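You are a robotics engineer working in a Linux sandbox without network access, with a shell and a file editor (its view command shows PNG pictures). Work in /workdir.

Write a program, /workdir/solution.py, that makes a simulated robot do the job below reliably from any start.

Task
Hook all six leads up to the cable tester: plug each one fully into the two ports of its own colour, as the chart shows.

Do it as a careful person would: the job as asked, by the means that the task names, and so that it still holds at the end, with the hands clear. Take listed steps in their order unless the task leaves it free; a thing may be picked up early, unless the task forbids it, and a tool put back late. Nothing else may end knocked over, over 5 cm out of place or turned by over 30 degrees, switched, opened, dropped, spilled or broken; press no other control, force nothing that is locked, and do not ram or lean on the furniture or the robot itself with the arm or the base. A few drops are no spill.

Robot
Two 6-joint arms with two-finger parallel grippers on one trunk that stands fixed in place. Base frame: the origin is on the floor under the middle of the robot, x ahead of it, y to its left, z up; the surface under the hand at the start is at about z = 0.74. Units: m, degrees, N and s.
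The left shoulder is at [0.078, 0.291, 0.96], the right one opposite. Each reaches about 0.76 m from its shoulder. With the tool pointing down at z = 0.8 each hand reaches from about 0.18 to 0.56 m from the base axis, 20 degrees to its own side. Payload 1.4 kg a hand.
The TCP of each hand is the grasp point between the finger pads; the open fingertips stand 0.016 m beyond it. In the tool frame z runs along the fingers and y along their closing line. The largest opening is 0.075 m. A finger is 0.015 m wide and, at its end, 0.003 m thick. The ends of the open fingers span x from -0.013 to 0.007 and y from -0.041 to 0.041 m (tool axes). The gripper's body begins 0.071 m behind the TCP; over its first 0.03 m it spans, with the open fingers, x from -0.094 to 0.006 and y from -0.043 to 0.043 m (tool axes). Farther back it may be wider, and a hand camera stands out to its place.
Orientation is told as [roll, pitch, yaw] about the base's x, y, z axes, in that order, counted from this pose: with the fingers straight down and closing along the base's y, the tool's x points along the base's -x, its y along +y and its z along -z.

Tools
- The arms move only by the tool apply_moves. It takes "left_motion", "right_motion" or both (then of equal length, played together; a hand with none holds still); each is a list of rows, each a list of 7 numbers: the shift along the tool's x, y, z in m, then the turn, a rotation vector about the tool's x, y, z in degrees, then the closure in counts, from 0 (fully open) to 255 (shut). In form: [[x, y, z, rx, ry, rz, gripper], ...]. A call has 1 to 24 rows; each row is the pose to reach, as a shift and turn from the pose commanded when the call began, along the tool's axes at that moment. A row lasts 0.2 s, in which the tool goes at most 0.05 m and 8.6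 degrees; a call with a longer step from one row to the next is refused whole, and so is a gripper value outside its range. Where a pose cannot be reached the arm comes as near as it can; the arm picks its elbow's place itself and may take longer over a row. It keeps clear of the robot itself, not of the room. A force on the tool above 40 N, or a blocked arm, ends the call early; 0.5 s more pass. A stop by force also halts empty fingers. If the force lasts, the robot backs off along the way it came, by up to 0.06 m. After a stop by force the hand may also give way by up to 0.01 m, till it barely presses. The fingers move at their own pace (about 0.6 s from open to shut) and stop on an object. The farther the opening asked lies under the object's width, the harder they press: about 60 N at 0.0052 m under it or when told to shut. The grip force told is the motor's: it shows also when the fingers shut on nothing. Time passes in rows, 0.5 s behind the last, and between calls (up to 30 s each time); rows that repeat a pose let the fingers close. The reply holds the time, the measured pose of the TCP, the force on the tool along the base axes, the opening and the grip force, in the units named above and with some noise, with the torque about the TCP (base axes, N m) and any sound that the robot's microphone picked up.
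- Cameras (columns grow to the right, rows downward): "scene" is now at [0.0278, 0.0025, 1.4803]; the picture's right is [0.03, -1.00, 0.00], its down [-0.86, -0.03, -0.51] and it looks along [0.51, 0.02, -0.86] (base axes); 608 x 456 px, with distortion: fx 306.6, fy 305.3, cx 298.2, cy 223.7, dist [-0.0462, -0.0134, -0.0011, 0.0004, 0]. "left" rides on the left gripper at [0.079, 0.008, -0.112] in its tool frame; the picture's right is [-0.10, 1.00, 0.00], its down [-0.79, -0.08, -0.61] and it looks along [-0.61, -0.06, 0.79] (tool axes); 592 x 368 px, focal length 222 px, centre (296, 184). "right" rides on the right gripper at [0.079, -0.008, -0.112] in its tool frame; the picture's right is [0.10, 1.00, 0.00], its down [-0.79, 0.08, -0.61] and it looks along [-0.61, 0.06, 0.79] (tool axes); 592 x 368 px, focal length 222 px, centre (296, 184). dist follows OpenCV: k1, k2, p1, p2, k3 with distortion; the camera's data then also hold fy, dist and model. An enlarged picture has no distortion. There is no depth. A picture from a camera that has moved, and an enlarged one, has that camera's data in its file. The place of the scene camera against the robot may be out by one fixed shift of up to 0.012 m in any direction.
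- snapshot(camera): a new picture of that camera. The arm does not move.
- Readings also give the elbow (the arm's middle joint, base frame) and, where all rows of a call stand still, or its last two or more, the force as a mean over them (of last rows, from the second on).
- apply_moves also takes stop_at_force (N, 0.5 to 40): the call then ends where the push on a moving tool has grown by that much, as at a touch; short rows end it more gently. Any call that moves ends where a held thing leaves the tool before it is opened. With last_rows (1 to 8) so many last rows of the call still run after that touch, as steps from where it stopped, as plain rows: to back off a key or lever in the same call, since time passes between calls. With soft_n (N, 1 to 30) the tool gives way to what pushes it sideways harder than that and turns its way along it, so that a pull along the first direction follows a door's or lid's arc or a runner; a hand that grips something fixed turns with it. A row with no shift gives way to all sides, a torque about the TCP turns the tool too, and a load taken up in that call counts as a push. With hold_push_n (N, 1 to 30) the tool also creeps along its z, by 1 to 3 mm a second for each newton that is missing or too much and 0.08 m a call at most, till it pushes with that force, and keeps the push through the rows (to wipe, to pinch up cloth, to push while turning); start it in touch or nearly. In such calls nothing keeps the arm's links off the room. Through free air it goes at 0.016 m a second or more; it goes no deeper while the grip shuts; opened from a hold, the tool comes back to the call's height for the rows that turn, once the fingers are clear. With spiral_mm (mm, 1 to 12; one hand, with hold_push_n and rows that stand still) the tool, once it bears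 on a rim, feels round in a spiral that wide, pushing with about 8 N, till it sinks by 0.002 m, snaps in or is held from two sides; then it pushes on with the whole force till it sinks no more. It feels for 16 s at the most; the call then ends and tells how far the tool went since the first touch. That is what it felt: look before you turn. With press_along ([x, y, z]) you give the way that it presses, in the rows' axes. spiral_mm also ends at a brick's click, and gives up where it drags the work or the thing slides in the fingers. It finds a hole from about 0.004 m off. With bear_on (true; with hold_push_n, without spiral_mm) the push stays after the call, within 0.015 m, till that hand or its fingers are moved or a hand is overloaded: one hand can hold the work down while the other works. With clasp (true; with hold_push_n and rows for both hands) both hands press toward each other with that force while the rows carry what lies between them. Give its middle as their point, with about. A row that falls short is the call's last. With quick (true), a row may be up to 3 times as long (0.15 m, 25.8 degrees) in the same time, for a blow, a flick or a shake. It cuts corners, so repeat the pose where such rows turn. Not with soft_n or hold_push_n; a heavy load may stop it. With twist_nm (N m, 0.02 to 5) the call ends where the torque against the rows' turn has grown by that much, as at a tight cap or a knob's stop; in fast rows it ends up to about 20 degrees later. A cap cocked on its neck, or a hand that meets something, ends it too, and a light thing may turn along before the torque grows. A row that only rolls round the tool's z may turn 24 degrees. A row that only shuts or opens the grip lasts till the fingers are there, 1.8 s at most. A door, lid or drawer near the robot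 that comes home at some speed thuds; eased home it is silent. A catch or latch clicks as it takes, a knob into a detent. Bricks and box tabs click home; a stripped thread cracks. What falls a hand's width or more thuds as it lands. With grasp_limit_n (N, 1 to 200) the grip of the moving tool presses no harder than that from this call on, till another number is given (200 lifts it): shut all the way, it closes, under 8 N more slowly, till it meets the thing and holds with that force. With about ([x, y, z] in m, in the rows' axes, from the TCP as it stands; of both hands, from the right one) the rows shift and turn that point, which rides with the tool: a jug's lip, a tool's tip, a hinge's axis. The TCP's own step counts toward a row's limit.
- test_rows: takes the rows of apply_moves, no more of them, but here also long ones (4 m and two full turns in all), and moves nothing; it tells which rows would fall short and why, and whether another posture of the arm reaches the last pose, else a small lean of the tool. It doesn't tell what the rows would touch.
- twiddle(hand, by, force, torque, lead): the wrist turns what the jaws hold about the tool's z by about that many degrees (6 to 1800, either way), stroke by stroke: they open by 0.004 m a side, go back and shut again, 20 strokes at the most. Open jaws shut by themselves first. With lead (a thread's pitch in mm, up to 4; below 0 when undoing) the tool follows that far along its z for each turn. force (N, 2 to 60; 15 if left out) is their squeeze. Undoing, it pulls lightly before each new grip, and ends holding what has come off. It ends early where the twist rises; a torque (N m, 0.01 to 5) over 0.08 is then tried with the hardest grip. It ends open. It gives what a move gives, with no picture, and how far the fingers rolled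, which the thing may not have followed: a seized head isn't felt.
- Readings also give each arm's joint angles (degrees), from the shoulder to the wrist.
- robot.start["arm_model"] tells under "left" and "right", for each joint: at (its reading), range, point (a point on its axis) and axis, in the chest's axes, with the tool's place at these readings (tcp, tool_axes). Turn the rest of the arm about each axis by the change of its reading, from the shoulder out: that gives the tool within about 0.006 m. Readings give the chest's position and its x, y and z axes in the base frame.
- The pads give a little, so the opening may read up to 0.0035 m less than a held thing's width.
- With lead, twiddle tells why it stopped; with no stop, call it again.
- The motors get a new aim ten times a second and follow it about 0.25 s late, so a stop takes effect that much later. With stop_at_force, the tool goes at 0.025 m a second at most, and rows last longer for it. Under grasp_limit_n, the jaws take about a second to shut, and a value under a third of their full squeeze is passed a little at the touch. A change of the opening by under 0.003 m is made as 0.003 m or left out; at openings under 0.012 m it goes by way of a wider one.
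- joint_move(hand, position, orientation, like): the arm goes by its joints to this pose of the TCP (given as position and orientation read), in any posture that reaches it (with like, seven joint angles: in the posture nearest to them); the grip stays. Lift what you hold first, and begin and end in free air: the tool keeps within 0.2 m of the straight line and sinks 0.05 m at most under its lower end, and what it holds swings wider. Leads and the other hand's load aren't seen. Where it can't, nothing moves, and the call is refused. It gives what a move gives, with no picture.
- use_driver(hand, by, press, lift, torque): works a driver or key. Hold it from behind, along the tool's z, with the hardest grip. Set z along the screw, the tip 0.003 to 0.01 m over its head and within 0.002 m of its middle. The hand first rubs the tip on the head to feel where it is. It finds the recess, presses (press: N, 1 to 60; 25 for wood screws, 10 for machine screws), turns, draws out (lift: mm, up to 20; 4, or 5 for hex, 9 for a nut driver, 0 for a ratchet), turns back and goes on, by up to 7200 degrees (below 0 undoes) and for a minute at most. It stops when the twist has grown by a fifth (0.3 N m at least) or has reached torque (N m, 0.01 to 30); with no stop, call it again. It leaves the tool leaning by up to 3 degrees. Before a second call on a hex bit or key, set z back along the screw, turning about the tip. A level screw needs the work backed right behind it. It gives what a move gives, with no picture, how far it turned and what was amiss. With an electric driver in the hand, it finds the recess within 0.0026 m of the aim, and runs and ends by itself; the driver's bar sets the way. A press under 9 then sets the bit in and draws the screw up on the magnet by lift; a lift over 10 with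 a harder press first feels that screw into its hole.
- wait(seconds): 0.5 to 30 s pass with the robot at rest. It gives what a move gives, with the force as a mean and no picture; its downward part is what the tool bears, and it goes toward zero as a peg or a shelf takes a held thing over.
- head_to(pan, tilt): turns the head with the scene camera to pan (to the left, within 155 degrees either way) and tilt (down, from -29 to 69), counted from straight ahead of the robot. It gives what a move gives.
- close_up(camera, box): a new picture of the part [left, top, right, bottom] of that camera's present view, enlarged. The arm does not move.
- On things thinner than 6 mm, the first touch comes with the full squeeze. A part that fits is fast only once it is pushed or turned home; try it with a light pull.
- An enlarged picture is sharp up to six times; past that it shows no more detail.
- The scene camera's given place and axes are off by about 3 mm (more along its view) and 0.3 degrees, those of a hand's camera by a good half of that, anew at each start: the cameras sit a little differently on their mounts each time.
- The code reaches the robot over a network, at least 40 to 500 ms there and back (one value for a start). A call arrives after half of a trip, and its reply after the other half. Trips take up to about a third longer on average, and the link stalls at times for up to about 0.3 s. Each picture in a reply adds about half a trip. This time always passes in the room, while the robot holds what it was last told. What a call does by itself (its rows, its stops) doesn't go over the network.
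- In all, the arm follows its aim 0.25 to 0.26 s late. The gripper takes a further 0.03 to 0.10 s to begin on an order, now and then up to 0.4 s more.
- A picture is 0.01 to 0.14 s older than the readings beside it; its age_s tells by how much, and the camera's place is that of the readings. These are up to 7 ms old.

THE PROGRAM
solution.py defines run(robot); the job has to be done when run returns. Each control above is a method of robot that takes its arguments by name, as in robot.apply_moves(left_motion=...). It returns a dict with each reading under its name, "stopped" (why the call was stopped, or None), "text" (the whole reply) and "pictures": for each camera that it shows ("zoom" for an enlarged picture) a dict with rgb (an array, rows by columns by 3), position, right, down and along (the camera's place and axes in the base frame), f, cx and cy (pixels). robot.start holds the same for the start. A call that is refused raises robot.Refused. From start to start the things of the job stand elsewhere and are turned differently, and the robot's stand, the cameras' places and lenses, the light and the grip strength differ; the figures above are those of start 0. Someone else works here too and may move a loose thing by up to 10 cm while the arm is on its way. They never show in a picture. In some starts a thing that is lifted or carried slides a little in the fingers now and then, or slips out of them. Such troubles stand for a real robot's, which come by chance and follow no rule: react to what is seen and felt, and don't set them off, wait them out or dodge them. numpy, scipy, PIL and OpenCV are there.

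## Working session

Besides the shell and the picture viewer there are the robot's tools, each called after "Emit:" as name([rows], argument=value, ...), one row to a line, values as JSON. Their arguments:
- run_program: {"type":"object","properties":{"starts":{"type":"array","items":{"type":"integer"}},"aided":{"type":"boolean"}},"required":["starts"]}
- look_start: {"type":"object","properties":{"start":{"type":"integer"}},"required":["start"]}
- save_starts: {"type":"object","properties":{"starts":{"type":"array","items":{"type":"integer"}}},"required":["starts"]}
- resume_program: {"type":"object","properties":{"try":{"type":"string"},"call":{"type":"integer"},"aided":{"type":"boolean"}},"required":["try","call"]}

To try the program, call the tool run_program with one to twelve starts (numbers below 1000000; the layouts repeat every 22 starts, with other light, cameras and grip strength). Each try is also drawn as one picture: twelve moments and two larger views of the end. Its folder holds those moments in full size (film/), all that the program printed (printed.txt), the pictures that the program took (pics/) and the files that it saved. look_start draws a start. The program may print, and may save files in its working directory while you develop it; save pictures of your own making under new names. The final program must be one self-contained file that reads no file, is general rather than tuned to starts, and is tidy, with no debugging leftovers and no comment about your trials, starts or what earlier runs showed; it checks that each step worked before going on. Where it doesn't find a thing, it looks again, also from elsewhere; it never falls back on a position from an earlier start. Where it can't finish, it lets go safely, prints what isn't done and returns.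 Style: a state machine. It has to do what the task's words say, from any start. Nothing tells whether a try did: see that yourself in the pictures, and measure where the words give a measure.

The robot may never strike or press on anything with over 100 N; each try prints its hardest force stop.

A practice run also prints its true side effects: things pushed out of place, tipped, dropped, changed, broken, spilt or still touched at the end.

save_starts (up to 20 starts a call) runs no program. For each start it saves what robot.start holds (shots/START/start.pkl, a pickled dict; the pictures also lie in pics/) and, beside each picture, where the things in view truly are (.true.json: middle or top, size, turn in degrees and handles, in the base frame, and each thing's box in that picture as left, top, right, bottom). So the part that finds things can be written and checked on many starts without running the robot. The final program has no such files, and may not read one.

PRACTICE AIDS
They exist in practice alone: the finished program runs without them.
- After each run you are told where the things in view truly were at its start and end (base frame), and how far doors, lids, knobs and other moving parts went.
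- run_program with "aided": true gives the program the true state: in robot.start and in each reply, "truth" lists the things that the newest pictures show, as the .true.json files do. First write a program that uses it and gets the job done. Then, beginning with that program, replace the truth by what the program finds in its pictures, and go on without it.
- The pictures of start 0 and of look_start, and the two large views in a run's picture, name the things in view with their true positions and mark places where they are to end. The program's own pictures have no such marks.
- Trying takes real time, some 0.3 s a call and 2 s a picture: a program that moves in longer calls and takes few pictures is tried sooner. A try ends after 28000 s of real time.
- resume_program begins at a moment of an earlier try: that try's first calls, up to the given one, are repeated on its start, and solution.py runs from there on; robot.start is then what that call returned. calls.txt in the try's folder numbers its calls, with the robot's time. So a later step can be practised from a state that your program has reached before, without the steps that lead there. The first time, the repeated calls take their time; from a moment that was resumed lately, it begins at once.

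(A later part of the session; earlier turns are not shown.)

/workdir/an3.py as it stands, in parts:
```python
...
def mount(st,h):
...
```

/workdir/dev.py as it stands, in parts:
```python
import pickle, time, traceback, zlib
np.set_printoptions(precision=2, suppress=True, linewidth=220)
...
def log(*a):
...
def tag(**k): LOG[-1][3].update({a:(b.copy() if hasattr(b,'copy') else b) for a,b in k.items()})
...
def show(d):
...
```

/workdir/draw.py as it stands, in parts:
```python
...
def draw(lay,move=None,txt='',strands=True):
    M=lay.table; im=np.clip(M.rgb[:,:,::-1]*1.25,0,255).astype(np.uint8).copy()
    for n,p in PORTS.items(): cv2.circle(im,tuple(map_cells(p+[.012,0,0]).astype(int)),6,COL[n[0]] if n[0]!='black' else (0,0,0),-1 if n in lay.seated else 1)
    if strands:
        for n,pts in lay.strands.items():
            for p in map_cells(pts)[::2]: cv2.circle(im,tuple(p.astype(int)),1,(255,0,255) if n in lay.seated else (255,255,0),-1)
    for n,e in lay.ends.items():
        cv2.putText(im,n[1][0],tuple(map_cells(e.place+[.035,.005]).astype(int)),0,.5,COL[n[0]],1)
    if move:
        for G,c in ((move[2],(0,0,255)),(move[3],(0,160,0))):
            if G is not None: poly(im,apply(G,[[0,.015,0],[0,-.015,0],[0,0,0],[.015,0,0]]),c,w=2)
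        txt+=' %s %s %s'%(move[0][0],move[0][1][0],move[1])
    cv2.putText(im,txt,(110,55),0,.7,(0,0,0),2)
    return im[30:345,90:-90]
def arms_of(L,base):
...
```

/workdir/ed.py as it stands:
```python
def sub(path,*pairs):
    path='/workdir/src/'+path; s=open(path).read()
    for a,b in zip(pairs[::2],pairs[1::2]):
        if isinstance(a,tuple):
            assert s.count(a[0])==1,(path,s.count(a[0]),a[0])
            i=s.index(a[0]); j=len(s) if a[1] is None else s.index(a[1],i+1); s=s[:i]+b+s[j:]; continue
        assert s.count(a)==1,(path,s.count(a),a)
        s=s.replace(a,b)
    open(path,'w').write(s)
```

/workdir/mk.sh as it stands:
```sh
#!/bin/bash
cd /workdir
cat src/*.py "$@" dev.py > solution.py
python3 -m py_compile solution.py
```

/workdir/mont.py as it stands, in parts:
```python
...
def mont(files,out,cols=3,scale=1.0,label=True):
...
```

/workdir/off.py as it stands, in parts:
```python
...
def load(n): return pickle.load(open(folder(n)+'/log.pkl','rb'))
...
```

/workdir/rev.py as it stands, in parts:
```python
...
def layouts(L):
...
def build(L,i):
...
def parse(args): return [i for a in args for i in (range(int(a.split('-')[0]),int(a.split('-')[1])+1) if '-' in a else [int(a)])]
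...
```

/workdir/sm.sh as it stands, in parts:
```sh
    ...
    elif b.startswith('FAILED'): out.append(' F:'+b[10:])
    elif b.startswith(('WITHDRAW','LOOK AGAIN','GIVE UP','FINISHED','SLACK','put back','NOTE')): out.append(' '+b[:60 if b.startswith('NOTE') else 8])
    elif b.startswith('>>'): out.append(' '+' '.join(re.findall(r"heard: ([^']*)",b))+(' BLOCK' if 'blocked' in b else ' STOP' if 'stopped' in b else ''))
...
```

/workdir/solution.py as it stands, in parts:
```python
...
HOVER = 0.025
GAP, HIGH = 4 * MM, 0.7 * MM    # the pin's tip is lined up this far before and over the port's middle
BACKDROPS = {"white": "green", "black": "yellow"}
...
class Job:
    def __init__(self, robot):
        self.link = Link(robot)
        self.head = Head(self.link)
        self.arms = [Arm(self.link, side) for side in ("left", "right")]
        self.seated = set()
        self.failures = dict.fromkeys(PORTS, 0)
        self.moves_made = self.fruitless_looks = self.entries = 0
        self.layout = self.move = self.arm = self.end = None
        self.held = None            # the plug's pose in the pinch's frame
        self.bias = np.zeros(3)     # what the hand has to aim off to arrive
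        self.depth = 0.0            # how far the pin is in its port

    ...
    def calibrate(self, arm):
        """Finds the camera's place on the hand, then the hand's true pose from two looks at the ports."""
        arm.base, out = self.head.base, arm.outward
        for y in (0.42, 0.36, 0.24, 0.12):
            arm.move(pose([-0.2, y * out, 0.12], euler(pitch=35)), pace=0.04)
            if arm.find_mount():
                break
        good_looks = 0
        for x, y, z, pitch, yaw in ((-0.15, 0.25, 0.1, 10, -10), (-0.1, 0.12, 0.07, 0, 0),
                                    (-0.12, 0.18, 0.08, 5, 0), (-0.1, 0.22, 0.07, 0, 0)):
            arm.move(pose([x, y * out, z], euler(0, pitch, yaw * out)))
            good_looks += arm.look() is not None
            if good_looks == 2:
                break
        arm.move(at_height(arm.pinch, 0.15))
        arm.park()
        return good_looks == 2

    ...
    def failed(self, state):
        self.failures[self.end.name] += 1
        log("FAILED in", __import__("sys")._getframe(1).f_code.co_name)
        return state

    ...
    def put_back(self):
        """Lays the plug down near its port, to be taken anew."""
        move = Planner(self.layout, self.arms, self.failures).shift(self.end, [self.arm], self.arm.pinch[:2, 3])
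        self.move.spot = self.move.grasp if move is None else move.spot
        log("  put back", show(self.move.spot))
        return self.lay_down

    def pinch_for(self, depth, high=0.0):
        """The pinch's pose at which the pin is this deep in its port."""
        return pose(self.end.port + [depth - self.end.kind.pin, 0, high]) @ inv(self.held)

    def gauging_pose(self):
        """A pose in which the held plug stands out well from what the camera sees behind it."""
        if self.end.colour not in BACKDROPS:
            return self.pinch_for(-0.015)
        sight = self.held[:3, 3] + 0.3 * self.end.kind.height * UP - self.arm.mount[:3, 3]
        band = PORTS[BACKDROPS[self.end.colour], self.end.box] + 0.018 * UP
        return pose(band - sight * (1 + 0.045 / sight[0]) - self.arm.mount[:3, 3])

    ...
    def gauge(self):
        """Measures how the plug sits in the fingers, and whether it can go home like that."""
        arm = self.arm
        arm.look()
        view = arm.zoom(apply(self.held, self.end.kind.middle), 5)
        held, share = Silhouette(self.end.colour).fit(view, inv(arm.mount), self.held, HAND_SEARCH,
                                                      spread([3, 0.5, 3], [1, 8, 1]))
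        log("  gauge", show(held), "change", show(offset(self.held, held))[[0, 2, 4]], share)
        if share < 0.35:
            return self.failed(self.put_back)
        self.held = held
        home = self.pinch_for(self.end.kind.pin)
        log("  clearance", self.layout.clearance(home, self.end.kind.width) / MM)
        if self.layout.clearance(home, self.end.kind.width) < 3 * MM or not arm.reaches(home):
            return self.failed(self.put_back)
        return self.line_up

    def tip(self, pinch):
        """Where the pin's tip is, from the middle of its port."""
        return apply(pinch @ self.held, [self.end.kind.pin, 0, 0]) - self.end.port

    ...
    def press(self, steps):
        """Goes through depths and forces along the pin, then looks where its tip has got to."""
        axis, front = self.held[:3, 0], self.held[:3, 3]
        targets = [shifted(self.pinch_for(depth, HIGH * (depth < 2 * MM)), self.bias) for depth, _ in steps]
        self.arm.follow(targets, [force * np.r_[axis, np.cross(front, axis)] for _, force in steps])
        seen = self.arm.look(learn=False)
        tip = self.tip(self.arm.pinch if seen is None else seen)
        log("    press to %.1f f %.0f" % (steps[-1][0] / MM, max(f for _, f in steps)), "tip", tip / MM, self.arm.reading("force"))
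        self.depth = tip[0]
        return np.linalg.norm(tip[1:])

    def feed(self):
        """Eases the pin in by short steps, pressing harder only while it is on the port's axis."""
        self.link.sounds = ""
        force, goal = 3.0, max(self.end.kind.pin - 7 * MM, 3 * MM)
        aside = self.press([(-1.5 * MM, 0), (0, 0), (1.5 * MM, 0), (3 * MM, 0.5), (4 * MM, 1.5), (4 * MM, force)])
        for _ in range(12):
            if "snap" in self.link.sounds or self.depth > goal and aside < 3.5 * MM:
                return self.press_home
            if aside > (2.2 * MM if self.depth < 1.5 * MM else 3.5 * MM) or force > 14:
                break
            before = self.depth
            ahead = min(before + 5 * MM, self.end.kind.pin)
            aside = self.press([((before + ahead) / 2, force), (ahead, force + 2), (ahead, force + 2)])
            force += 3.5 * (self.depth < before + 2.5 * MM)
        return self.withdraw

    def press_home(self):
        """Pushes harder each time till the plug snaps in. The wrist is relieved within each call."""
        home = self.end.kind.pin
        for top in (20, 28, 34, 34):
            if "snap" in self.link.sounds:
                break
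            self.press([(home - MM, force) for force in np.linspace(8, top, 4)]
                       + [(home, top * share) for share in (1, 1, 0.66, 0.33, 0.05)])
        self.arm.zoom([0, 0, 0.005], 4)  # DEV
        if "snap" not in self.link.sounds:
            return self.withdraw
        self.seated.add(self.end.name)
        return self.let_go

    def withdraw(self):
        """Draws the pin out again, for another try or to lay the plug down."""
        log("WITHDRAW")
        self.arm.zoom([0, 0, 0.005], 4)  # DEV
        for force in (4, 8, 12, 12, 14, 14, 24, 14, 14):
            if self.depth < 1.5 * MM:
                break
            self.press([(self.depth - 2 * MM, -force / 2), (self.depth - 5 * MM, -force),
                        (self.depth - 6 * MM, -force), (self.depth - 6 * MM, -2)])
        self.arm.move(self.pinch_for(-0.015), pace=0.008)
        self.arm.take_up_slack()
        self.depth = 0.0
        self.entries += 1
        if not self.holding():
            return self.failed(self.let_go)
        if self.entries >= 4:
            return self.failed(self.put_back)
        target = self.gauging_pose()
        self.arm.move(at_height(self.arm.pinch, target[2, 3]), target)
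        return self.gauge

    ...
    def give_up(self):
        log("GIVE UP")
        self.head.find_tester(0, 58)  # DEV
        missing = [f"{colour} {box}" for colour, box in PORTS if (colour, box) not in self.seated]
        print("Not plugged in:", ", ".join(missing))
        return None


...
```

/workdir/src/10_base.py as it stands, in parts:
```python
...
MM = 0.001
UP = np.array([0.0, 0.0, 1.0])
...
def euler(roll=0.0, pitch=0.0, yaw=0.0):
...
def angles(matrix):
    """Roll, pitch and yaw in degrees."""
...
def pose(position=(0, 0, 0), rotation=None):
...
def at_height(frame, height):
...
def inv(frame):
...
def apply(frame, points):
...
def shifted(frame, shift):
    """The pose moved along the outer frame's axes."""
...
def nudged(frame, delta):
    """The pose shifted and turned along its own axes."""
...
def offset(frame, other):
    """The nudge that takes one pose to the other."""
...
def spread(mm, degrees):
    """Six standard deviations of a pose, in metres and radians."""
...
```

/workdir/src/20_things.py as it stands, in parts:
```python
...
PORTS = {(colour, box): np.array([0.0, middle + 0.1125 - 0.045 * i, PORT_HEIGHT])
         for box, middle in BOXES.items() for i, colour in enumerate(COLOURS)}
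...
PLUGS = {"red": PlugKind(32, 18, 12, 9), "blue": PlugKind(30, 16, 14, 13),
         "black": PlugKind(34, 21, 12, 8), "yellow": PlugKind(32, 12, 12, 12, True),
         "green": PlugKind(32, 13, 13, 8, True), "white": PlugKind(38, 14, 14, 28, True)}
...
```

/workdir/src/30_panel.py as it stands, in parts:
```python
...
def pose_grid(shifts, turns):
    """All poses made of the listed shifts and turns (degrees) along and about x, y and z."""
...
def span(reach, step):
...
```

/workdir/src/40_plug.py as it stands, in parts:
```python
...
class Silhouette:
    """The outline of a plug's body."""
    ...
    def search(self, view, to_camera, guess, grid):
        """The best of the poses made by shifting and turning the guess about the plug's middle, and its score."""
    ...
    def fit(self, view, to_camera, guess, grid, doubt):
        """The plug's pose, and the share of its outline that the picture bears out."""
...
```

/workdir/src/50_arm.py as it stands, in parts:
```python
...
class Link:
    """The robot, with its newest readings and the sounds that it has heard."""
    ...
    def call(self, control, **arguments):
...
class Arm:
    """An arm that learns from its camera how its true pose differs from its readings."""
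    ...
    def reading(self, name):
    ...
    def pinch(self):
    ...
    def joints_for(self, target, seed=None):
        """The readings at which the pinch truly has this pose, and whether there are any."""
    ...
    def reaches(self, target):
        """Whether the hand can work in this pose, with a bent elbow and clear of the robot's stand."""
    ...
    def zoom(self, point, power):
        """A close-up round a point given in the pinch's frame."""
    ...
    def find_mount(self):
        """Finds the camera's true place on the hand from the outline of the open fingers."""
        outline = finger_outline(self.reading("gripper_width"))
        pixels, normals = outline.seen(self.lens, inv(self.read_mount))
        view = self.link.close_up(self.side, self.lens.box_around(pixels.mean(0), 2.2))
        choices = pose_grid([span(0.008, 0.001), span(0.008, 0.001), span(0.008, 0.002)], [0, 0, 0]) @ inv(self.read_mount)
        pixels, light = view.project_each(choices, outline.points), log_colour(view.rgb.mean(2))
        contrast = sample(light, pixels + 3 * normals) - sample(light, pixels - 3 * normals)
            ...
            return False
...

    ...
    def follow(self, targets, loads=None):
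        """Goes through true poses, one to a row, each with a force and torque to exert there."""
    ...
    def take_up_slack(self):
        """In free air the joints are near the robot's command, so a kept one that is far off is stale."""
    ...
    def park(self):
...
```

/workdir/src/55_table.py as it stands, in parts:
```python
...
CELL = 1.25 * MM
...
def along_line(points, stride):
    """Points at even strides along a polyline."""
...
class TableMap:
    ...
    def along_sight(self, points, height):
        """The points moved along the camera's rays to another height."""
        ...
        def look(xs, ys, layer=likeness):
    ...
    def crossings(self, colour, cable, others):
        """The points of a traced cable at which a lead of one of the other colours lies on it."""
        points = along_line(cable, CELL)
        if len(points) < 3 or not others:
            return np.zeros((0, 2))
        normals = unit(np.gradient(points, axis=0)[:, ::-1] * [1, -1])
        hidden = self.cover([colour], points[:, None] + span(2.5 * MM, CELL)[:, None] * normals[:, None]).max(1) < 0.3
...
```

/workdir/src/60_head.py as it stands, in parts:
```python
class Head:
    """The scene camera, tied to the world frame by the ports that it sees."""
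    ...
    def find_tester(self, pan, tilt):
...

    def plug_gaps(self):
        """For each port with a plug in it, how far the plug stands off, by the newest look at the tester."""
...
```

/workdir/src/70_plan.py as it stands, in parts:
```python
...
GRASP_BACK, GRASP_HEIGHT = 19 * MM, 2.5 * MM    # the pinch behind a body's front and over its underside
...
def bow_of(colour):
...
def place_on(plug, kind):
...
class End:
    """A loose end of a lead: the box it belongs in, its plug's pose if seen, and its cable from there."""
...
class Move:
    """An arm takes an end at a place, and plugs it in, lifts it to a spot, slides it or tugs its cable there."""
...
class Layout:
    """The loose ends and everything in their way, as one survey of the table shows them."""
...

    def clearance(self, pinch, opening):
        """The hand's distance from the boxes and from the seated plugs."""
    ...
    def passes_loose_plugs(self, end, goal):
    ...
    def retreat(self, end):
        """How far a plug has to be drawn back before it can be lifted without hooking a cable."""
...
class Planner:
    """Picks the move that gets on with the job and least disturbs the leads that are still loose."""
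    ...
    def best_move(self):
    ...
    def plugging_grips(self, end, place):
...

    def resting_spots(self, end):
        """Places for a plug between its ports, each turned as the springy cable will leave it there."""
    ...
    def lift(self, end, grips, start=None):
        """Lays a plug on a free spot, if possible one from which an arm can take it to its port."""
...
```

View /workdir/v/a.png

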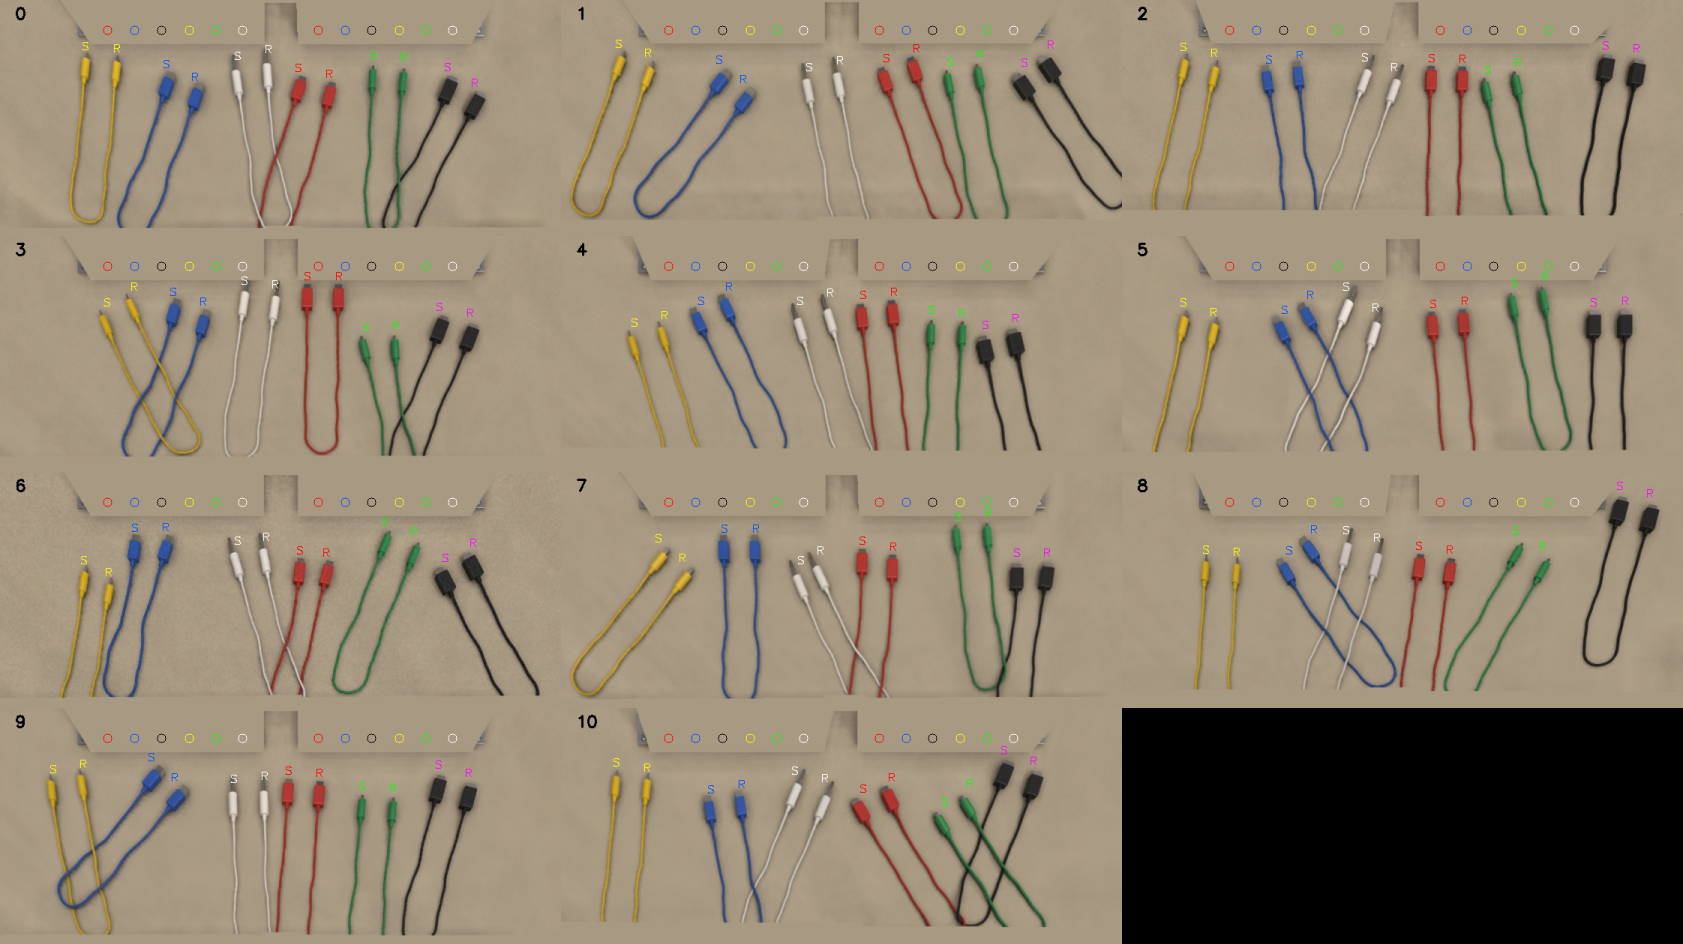

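```bash
cd /workdir && cat > src/80_job.py <<'E'
# --------------------------------------------------------------------------
# The job, as a state machine: each state does one step, checks it and
# returns the next state.
# --------------------------------------------------------------------------

HEAD_POSES = ((0, 58), (14, 54), (-14, 54), (0, 45), (30, 50), (-30, 50))
SAFE_HEIGHT = 0.07              # a pinch this high clears the seated plugs and their cables
HOVER = 0.023
GAP, HIGH = 4 * MM, 0.7 * MM    # the pin's tip is lined up this far before and over the port's middle
SEATED_GAP = 2.6 * MM           # a plug that is seen to stand off farther is not home
BACKDROPS = {"white": "green", "black": "yellow"}
TABLE_SEARCH = pose_grid([span(0.015, 0.003), span(0.011, 0.0012), 0], [0, 0, span(16, 4)])
RAISED_SEARCH = pose_grid([span(0.009, 0.003), span(0.006, 0.0012), 0], [0, span(30, 15), span(12, 6)])
HAND_SEARCH = pose_grid([span(0.01, 0.002), 0, span(0.005, 0.001)], [0, span(21, 3), 0])
MOVE_LIMIT, REFUSAL_LIMIT = 30, 4


class Job:
    def __init__(self, robot):
        self.link = Link(robot)
        self.head = Head(self.link)
        self.arms = [Arm(self.link, side) for side in ("left", "right")]
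        self.seated = set()
        self.setbacks = {name: [] for name in PORTS}    # where each end was taken without getting it home
        self.moves_made = self.fruitless_looks = self.entries = self.refusals = 0
        self.layout = self.move = self.arm = self.end = None
        self.held = None            # the plug's pose in the pinch's frame
        self.bias = np.zeros(3)     # what the hand has to aim off to arrive
        self.depth = 0.0            # how far the pin is in its port

    def run(self):
        state = self.set_up
        while state:
            try:
                state = state()
            except self.link.robot.Refused:
                log("NOTE refused", __import__("traceback").format_exc())
                self.refusals += 1
                state = self.set_down if self.arm and self.refusals < REFUSAL_LIMIT else self.give_up

    # -- Getting ready

    def set_up(self):
        for arm in self.arms:
            arm.park()
        if not any(self.head.find_tester(*aim) for aim in HEAD_POSES):
            return self.give_up
        return self.survey if all(self.calibrate(arm) for arm in self.arms) else self.give_up

    def calibrate(self, arm):
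        """Finds the camera's place on the hand, then the hand's true pose from two looks at the ports."""
        arm.base, out = self.head.base, arm.outward
        for y in (0.42, 0.36, 0.24, 0.12):
            arm.move(pose([-0.2, y * out, 0.12], euler(pitch=35)), pace=0.04)
            if arm.find_mount():
                break
        good_looks = 0
        for x, y, z, pitch, yaw in ((-0.15, 0.25, 0.1, 10, -10), (-0.1, 0.12, 0.07, 0, 0),
                                    (-0.12, 0.18, 0.08, 5, 0), (-0.1, 0.22, 0.07, 0, 0)):
            arm.move(pose([x, y * out, z], euler(0, pitch, yaw * out)))
            good_looks += arm.look() is not None
            if good_looks == 2:
                break
        arm.move(at_height(arm.pinch, 0.15))
        arm.park()
        return good_looks == 2

    # -- Choosing

    def survey(self):
        self.layout = Layout(self.head.survey(wide=self.fruitless_looks > 0), set(self.seated))
        tag(seated=self.seated, setbacks={k: list(v) for k, v in self.setbacks.items()}, errors=[a.errors.copy() for a in self.arms])
        if len(self.seated) == len(PORTS) or "pop" in self.link.sounds:
            return self.inspect
        return self.plan

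    def plan(self):
        move = Planner(self.layout, self.arms, self.setbacks).best_move()
        return self.look_again if move is None else self.begin(move)

    def look_again(self):
        log("LOOK AGAIN")
        while self.fruitless_looks < 3:
            self.fruitless_looks += 1
            if self.head.find_tester(*HEAD_POSES[self.fruitless_looks % 3]):
                return self.survey
        return self.give_up

    def inspect(self):
        """Looks whether the plugs that were seated are still home, from elsewhere too if one seems not to be."""
        self.link.sounds = ""
        gaps = dict.fromkeys(sorted(self.seated), np.inf)
        for aim in HEAD_POSES[:3]:
            if max(gaps.values(), default=0) > SEATED_GAP and self.head.find_tester(*aim):
                gaps = {name: min(gap, self.head.plug_gap(*name)) for name, gap in gaps.items()}
        self.seated = {name for name, gap in gaps.items() if gap < np.inf}
        for name in sorted(self.seated):
            if gaps[name] > SEATED_GAP:
                self.seated.remove(name)
                move = Planner(Layout(self.layout.table, set(self.seated)), self.arms, self.setbacks).reseat(name, gaps[name])
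                return self.survey if move is None else self.begin(move)
        return self.finish if len(self.seated) == len(PORTS) else self.survey

    def begin(self, move):
        self.move, self.arm, self.end = move, move.arm, move.end
        tag(move=(self.end.name, self.arm.side, move.place @ move.stance, move.spot, move.way))
        log("=====", self.moves_made, *self.end.name, self.arm.side, move.way.upper(), show(move.place)[[0, 1, 5]], show(move.stance)[4:], "" if move.spot is None else show(move.spot)[[0, 1, 5]])
        self.moves_made += 1
        self.fruitless_looks = self.entries = 0
        return self.approach if self.moves_made <= MOVE_LIMIT else self.give_up

    def failed(self, state):
        self.setbacks[self.end.name].append(self.move.place[:2, 3])
        log("FAILED in", __import__("sys")._getframe(1).f_code.co_name)
        return state

    # -- Taking hold

    def approach(self):
        arm, grasp = self.arm, self.move.place @ self.move.stance
        arm.opening = self.move.opening
        if not arm.move(at_height(grasp, 0.14), shifted(grasp, SAFE_HEIGHT * UP), pace=0.04):
            return self.failed(self.clear)
        arm.look()
        if not arm.move(shifted(grasp, HOVER * UP), pace=0.02):
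            return self.failed(self.clear)
        arm.look()
        return self.take_cable if self.move.way == "tug" else self.take_plug

    def sight_plug(self):
        """The plug's pose as the hand's camera sees it, on the table or raised by a cable; None if not there."""
        arm, end, outline = self.arm, self.end, Silhouette(self.end.colour)
        middle = apply(end.plug, end.kind.middle)
        view = arm.zoom(apply(inv(arm.pinch), middle), 3)
        plug, share = outline.fit(view, inv(arm.camera), end.plug, TABLE_SEARCH, spread([6, 6, 1.5], [1, 2, 10]))
        log("  sight", show(offset(end.plug, plug)), share)
        for height in middle[2] + np.array([0.005, 0.015, 0.025]) if share < 0.6 else ():
            guess = shifted(end.plug, self.layout.table.along_sight(middle, height) - middle)
            raised, better = outline.fit(view, inv(arm.camera), guess, RAISED_SEARCH, spread(4, [15, 15, 10]))
            log("  sight raised", show(offset(end.plug, raised)), better)
            if better > share + 0.15:
                plug, share = raised, better - 0.15
        return plug if share > (0.25 if self.move.way == "slide" else 0.4) else None

    def shut_at(self, place):
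        """Lowers the fingers round a place, eases them off the table if they press on it, and shuts them."""
        arm, grasp = self.arm, place @ self.move.stance
        unloaded = arm.reading("force")[2]
        arm.move(shifted(grasp, 0.016 * UP), grasp, pace=0.008)
        push = arm.reading("force")[2] - unloaded
        if push > 9:
            arm.move(shifted(grasp, push / 8 * MM * UP))
        arm.grip(0)
        log("  shut", show(offset(grasp, arm.pinch)), "push", push, "width", arm.reading("gripper_width") / MM, self.end.kind.width / MM)

    def holding(self):
        width, kind = self.arm.reading("gripper_width"), self.end.kind
        if self.move.way == "tug":
            return 0.5 * MM < width < 8 * MM
        return (kind.height if self.move.way == "slide" else kind.width) - 3 * MM < width < kind.width + 0.3 * MM

    def take_plug(self):
        plug = self.sight_plug()
        if plug is None:
            return self.failed(self.clear)
        self.shut_at(place_on(plug, self.end.kind))
        held = inv(self.arm.pinch) @ plug
        self.held = pose([np.hypot(*held[:2, 3]), 0, held[2, 3]], euler(pitch=angles(held)[1]))
        if not self.holding():
            return self.failed(self.let_go)
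        return {"plug": self.carry, "lift": self.lay_down, "slide": self.drag, "reseat": self.reseat}[self.move.way]

    def take_cable(self):
        self.shut_at(at_height(self.move.place, -MM))
        self.arm.zoom([0, 0, 0.005], 2.5)  # DEV
        return self.drag if self.holding() else self.failed(self.let_go)

    # -- Carrying

    def drag(self):
        move, height = self.move, 5 * MM
        self.arm.move(at_height(self.arm.pinch, height), at_height(move.spot @ move.stance, height), pace=0.012)
        self.setbacks[self.end.name].append(move.place[:2, 3])
        return self.let_go

    def bring_to(self, target, retreat):
        """Draws the held plug back, lifts it over the other leads and brings it down to a pose."""
        start = self.arm.pinch
        back = shifted(start, -retreat * (start @ inv(self.move.stance))[:3, 0])
        way = offset(back, target)
        rise = 0.2 if self.layout.passes_loose_plugs(self.end, target[:2, 3]) else 0.05
        height = SAFE_HEIGHT + rise * np.linalg.norm((target - back)[:2, 3])
        over = [at_height(nudged(back, way * share), height) for share in (0.2, 0.7)]
        return self.arm.move(at_height(back, start[2, 3] + 0.01), at_height(back, SAFE_HEIGHT), *over,
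                             at_height(target, SAFE_HEIGHT), target, pace=0.025)

    def lay_down(self):
        arrived = self.bring_to(self.move.spot @ self.move.stance, self.layout.retreat(self.end))
        return self.let_go if arrived and self.holding() else self.failed(self.set_down)

    def put_back(self):
        """Lays the plug down near its port, to be taken anew."""
        self.move.stance = np.eye(4)
        planner = Planner(self.layout, self.arms, self.setbacks)
        move = planner.lift(self.end, [(self.arm, self.move.stance)], self.arm.pinch[:2, 3])
        self.move.spot = self.move.place if move is None else move.spot
        log("  put back", show(self.move.spot))
        return self.lay_down

    def pinch_for(self, depth, high=0.0):
        """The pinch's pose at which the pin is this deep in its port."""
        return pose(self.end.port + [depth - self.end.kind.pin, 0, high]) @ inv(self.held)

    def gauging_pose(self):
        """A pose in which the held plug stands out well from what the camera sees behind it."""
        if self.end.colour not in BACKDROPS:
            return self.pinch_for(-0.015)
        sight = self.held[:3, 3] + 0.3 * self.end.kind.height * UP - self.arm.mount[:3, 3]
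        band = PORTS[BACKDROPS[self.end.colour], self.end.box] + 0.018 * UP
        return pose(band - sight * (1 + 0.045 / sight[0]) - self.arm.mount[:3, 3])

    def carry(self):
        arrived = self.bring_to(self.gauging_pose(), self.layout.retreat(self.end))
        if not self.holding():
            return self.failed(self.set_down)
        return self.gauge if arrived else self.failed(self.put_back)

    # -- Plugging in

    def gauge(self):
        """Measures how the plug sits in the fingers, and whether it can go home like that."""
        arm = self.arm
        arm.look()
        view = arm.zoom(apply(self.held, self.end.kind.middle), 5)
        held, share = Silhouette(self.end.colour).fit(view, inv(arm.mount), self.held, HAND_SEARCH,
                                                      spread([3, 0.5, 3], [1, 8, 1]))
        log("  gauge", show(held), "change", show(offset(self.held, held))[[0, 2, 4]], share)
        if share < 0.35:
            return self.failed(self.put_back)
        self.held = held
        home = self.pinch_for(self.end.kind.pin)
        log("  clearance", self.layout.clearance(home, self.end.kind.width) / MM)
        if self.layout.clearance(home, self.end.kind.width) < 3 * MM or not arm.joints_for(home)[1]:
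            return self.failed(self.put_back)
        return self.line_up

    def tip(self, pinch):
        """Where the pin's tip is, from the middle of its port."""
        return apply(pinch @ self.held, [self.end.kind.pin, 0, 0]) - self.end.port

    def line_up(self):
        arm = self.arm
        self.bias = np.zeros(3)
        before = self.pinch_for(-0.015)
        way_in = [at_height(before, arm.pinch[2, 3]), before] if self.end.colour in BACKDROPS else []
        for attempt in range(6):
            arm.move(*way_in, shifted(self.pinch_for(-GAP, HIGH), self.bias), pace=0.012 if way_in else 0.006)
            way_in = []
            seen = arm.look() is not None
            miss = self.tip(arm.pinch) - [-GAP, 0, HIGH]
            log("    miss", miss / MM)
            if not self.holding():
                return self.failed(self.set_down)
            if seen and np.linalg.norm(miss[1:]) < (1.2 + 0.15 * attempt) * MM:
                return self.feed
            self.bias -= 0.6 * miss * (attempt > 0)
        return self.withdraw

    def press(self, steps):
        """Goes through depths and forces along the pin, then looks how far off the port's axis its tip is."""
        axis, front = self.held[:3, 0], self.held[:3, 3]
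        targets = [shifted(self.pinch_for(depth, HIGH * (depth < 2 * MM)), self.bias) for depth, _ in steps]
        heard = len(self.link.sounds)
        self.arm.follow(targets, [force * np.r_[axis, np.cross(front, axis)] for _, force in steps])
        if "snap" in self.link.sounds[heard:]:
            self.seated.add(self.end.name)
        seen = self.arm.look(learn=False)
        tip = self.tip(self.arm.pinch if seen is None else seen)
        log("    press to %.1f f %.0f" % (steps[-1][0] / MM, max(f for _, f in steps)), "tip", tip / MM, self.arm.reading("force"))
        self.depth = tip[0]
        return np.linalg.norm(tip[1:])

    def feed(self):
        """Eases the pin in by short steps, pressing harder only while it is on the port's axis."""
        force, goal = 3.0, max(self.end.kind.pin - 11 * MM, 3 * MM)
        aside = self.press([(-1.5 * MM, 0), (0, 0), (1.5 * MM, 0), (3 * MM, 0.5), (4 * MM, 1.5), (4 * MM, force)])
        for _ in range(12):
            if self.end.name in self.seated or self.depth > (goal if force < 14 else 4 * MM) and aside < 3.5 * MM:
                return self.press_home
            if aside > (2.2 * MM if self.depth < 1.5 * MM else 3.5 * MM) or force > 14:
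                break
            before = self.depth
            ahead = min(before + 5 * MM, self.end.kind.pin)
            aside = self.press([((before + ahead) / 2, force), (ahead, force + 2), (ahead, force + 2)])
            force += 3.5 * (self.depth < before + 2.5 * MM)
        return self.withdraw

    def reseat(self):
        """Takes a plug that was gripped part way out of its port as lined up."""
        tip = self.tip(self.arm.pinch)
        self.depth, self.bias = tip[0], tip * [0, 1, 1]
        return self.press_home

    def press_home(self):
        """Pushes harder each time till the plug snaps in. The wrist is relieved within each call."""
        for top in (20, 26, 32, 34, 34):
            if self.end.name in self.seated:
                break
            ahead = min(self.depth + 8 * MM, self.end.kind.pin)
            self.press([(ahead - MM, force) for force in np.linspace(8, top, 4)]
                       + [(ahead, top * share) for share in (1, 1, 0.66, 0.33, 0.05)])
        self.arm.zoom([0, 0, 0.005], 4)  # DEV
        return self.let_go if self.end.name in self.seated else self.withdraw

    def withdraw(self):
        """Draws the pin out again, for another try or to lay the plug down."""
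        log("WITHDRAW")
        self.arm.zoom([0, 0, 0.005], 4)  # DEV
        for force in (4, 8, 12, 12, 14, 14, 24, 14, 14):
            if self.depth < 1.5 * MM:
                break
            self.press([(self.depth - 2 * MM, -force / 2), (self.depth - 5 * MM, -force),
                        (self.depth - 6 * MM, -force), (self.depth - 6 * MM, -2)])
        self.seated.discard(self.end.name)
        self.arm.move(self.pinch_for(-0.015), pace=0.008)
        self.arm.take_up_slack()
        self.depth = 0.0
        self.entries += 1
        if not self.holding():
            return self.failed(self.set_down)
        if self.entries >= 4:
            return self.failed(self.put_back)
        target = self.gauging_pose()
        self.arm.move(at_height(self.arm.pinch, target[2, 3]), target)
        return self.gauge

    # -- Leaving

    def set_down(self):
        """Lowers whatever the fingers still hold to the table."""
        arm = self.arm
        if arm.opening == 0 and arm.reading("gripper_width") > 0.5 * MM:
            below = at_height(arm.pinch, 2 * GRASP_HEIGHT)
            if self.layout.clearance(below, self.move.opening) > 3 * MM and arm.reaches(below):
                arm.move(below, pace=0.02)
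            else:
                self.bring_to(self.move.place @ self.move.stance, 0.0)
        return self.let_go

    def let_go(self):
        arm = self.arm
        arm.move(arm.pinch)
        arm.grip(max(arm.reading("gripper_width") + 9 * MM, 14 * MM))
        return self.clear

    def clear(self):
        arm = self.arm
        start = arm.pinch
        arm.move(shifted(start @ pose([-4 * MM, 0, 0]), 0.05 * UP),
                 at_height(shifted(start, [-0.03, 0, 0]), 0.17), pace=0.025)
        arm.park()
        return self.survey

    def finish(self):
        log("FINISHED")
        print("All six leads are hooked up.")
        return None

    def give_up(self):
        log("GIVE UP")
        self.head.find_tester(0, 58)  # DEV
        missing = [f"{colour} {box}" for colour, box in PORTS if (colour, box) not in self.seated]
        print("Not plugged in:", ", ".join(missing))
        return None


def run(robot):
    Job(robot).run()
E
python3 - <<'E'
from ed import sub
sub('60_head.py',('    def plug_gaps(self):',None),'''    def plug_gap(self, colour, box):
        """How far a plug stands off its port in the newest look at the tester; infinite if none is there."""
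        grid = pose_grid([np.arange(-PLUGS[colour].pin, 3 * MM, 0.5 * MM), span(MM, 0.5 * MM), 0], [0, 0, span(3, 1.5)])
        plug, score = Silhouette(colour).search(self.fronts[box], inv(self.base @ self.view.read),
                                                pose(PORTS[colour, box]), grid)
        log("   gap", colour, box, -plug[0, 3] / MM, score)
        return -plug[0, 3] if score > 0.38 else np.inf


''')
sub('70_plan.py','''    def resting_spots(self, end):''','''    def reseat(self, name, gap):
        """Pushes home a plug that hangs part way out of its port."""
        end = End(*name, pose(PORTS[name] - [gap, 0, 0]), bow_of(name[0])[:0])
        grip = next(self.plugging_grips(end, end.place), None)
        return grip and Move("reseat", end, *grip, end.place)

    def resting_spots(self, end):''',"bow_of(name[0])[:0]","np.zeros((0, 2))")
sub('55_table.py','''        points = along_line(cable, CELL)
        if len(points) < 3 or not others:
            return np.zeros((0, 2))
''','''        if len(cable) < 2 or not others:
            return np.zeros((0, 2))
        points = along_line(cable, CELL)
''')
E
sed -i 's/e.place+\[.035,.005\]/e.point+[.035,.005]/; s/txt+=.*/txt+=" %s %s %s %s"%(move[0][0],move[0][1][0],move[1][0],move[4] if len(move)>4 else "")/' draw.py
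cat > t17.py <<'E'
# replan offline: t17.py cols scale RUN:idx,idx ...
from rev import *
ims=[]
for a in sys.argv[3:]:
    r,idx=a.split(':'); L=load(r); ls=list(layouts(L))
    base=[l[3]['base'] for l in L if 'base' in l[3]][0]
    for k in parse(idx.split(',')):
        i,t=ls[k]; t.setdefault('base',base); lay=build(L,i); arms=arms_of(L,base)
        for arm,e in zip(arms,t['errors']): arm.errors=e
        t0=time.time(); print(r,k,end=''); m=Planner(lay,arms,t.get('setbacks',{n:[] for n in PORTS})).best_move()
        if m: print('   ->',m.way,m.end.name,m.arm.side,show(m.stance)[4:],'%.1fs'%(time.time()-t0))
        ims.append(draw(lay,m and (m.end.name,m.arm.side,m.place@m.stance,m.spot,m.way),'%s:%d'%(r,k),strands=False))
mont.mont(ims,'v/a.png',int(sys.argv[1]),float(sys.argv[2]))
E
python3 t17.py 3 .75 13_0:4,7,9,12,16 13_1:9,13,14,19 13_3:8,9,15
```

```text
13_0 4  ranks whi-R 2.2 red-S 2.7 blu-R 3.8 gre-S 3.8 bla-S 4.6 yel-R 4.7 bla-R 10.7 yel-S 10.7
   -> plug ('white', 'RETURN') right [-0.  0.] 0.4s
13_0 7  ranks whi-R 2.9 yel-R! 3.2 bla-S 4.6 bla-R 10.7 yel-S 10.7
   -> plug ('white', 'RETURN') right [-0. 24.] 0.2s
13_0 9  ranks bla-S! 3.2 yel-R! 3.2 bla-R 10.7 yel-S 10.7
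  drag cost 2.06 0
   -> slide ('black', 'SEND') right [-0.  0.] 0.3s
13_0 12  ranks bla-S! 0.8 yel-R 4.7 bla-R 6.3 yel-S 10.7
  drag cost 1.98 24
   -> tug ('black', 'SEND') left [-0.  0.] 0.3s
13_0 16  ranks bla-S! 0.8 bla-R 6.3
  drag cost 2.02 26
   -> tug ('black', 'SEND') left [-0.  0.] 0.2s
13_1 9  ranks bla-S 4.7 yel-R 4.7 bla-R 10.7 yel-S 10.8
   -> lift ('black', 'SEND') right [-0. 12.] 0.3s
13_1 13  ranks bla-R 0.5 bla-S! 1.8
   -> plug ('black', 'RETURN') right [-0.  0.] 0.1s
13_1 14  ranks bla-R 0.2 bla-S! 1.8
   -> plug ('black', 'RETURN') right [-0.  0.] 0.1s
13_1 19  ranks bla-R 0.2 bla-S! 1.8
   -> plug ('black', 'RETURN') right [-0.  0.] 0.1s
13_3 8  ranks yel-R! 3.2 red-S! 3.3 bla-S 4.6 yel-S 10.6 bla-R 10.7
  drag cost 1.1295816810117387 0
   -> slide ('yellow', 'RETURN') left [-0.  0.] 0.4s
13_3 9  ranks yel-R! 3.2 red-S! 3.3 bla-S 4.6 yel-S 10.6 bla-R 10.7
  drag cost 1.1297135760768147 0
   -> slide ('yellow', 'RETURN') left [-0.  0.] 0.4s
13_3 15  ranks red-S! 1.9 yel-S! 3.2 yel-R! 3.2
  drag cost 2.2800000000000002 36
   -> tug ('red', 'SEND') right [40.  0.] 0.2s
```

View /workdir/v/a.png

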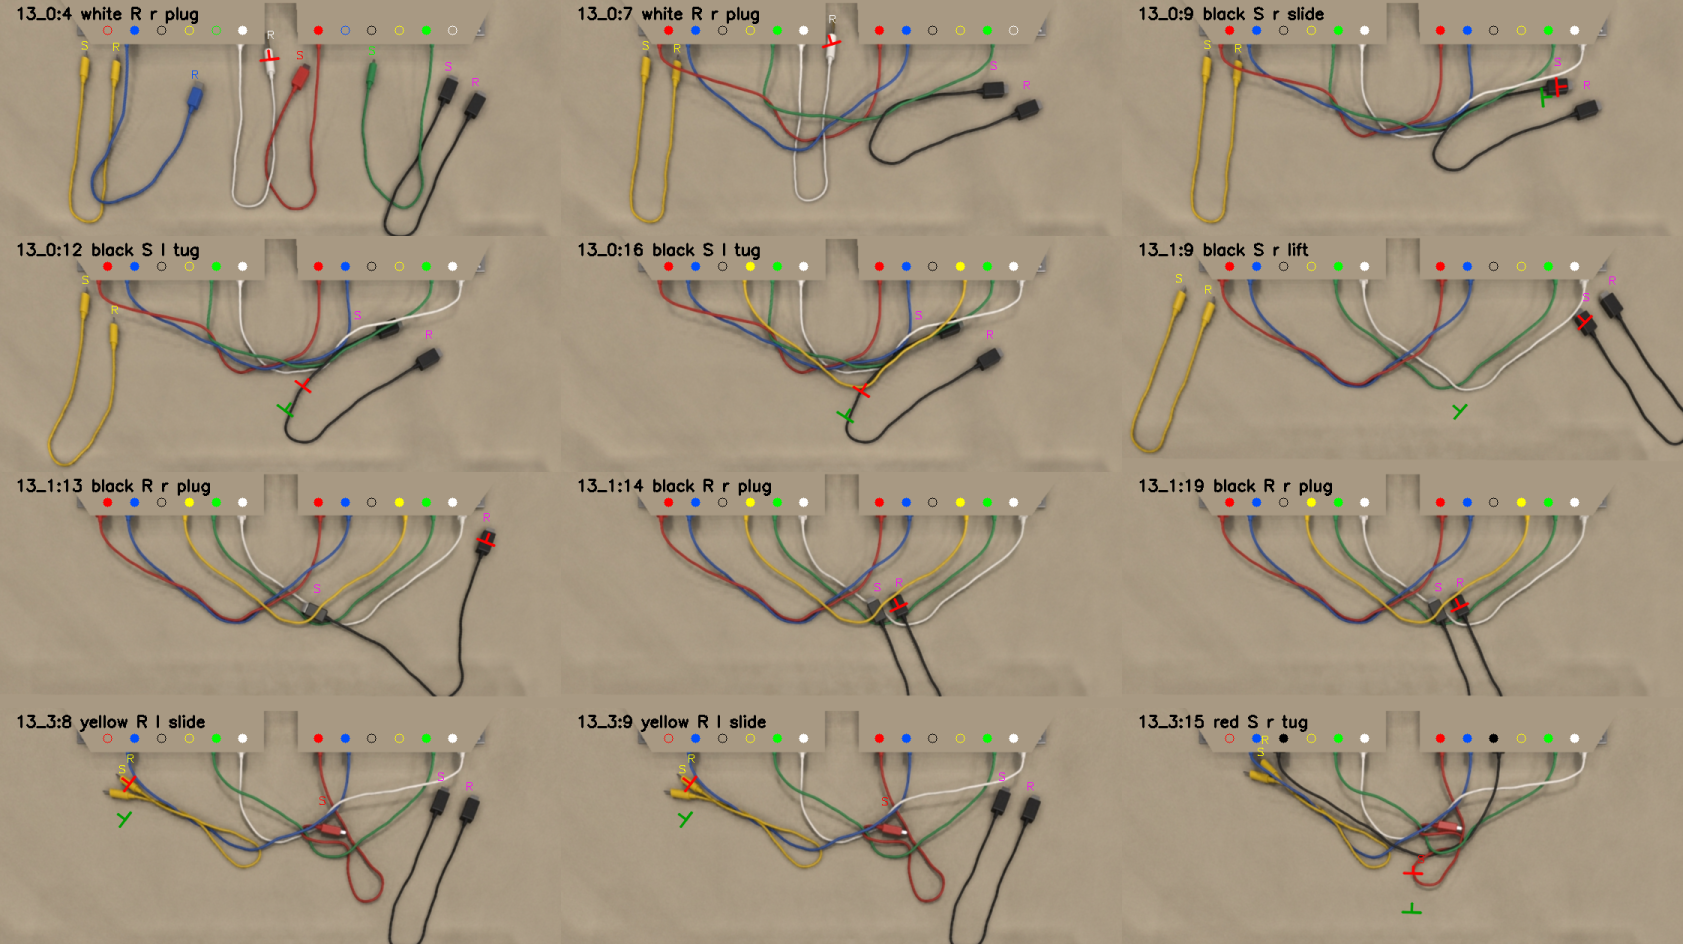

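```bash
cd /workdir && ./mk.sh
```

```text
(no output)
```

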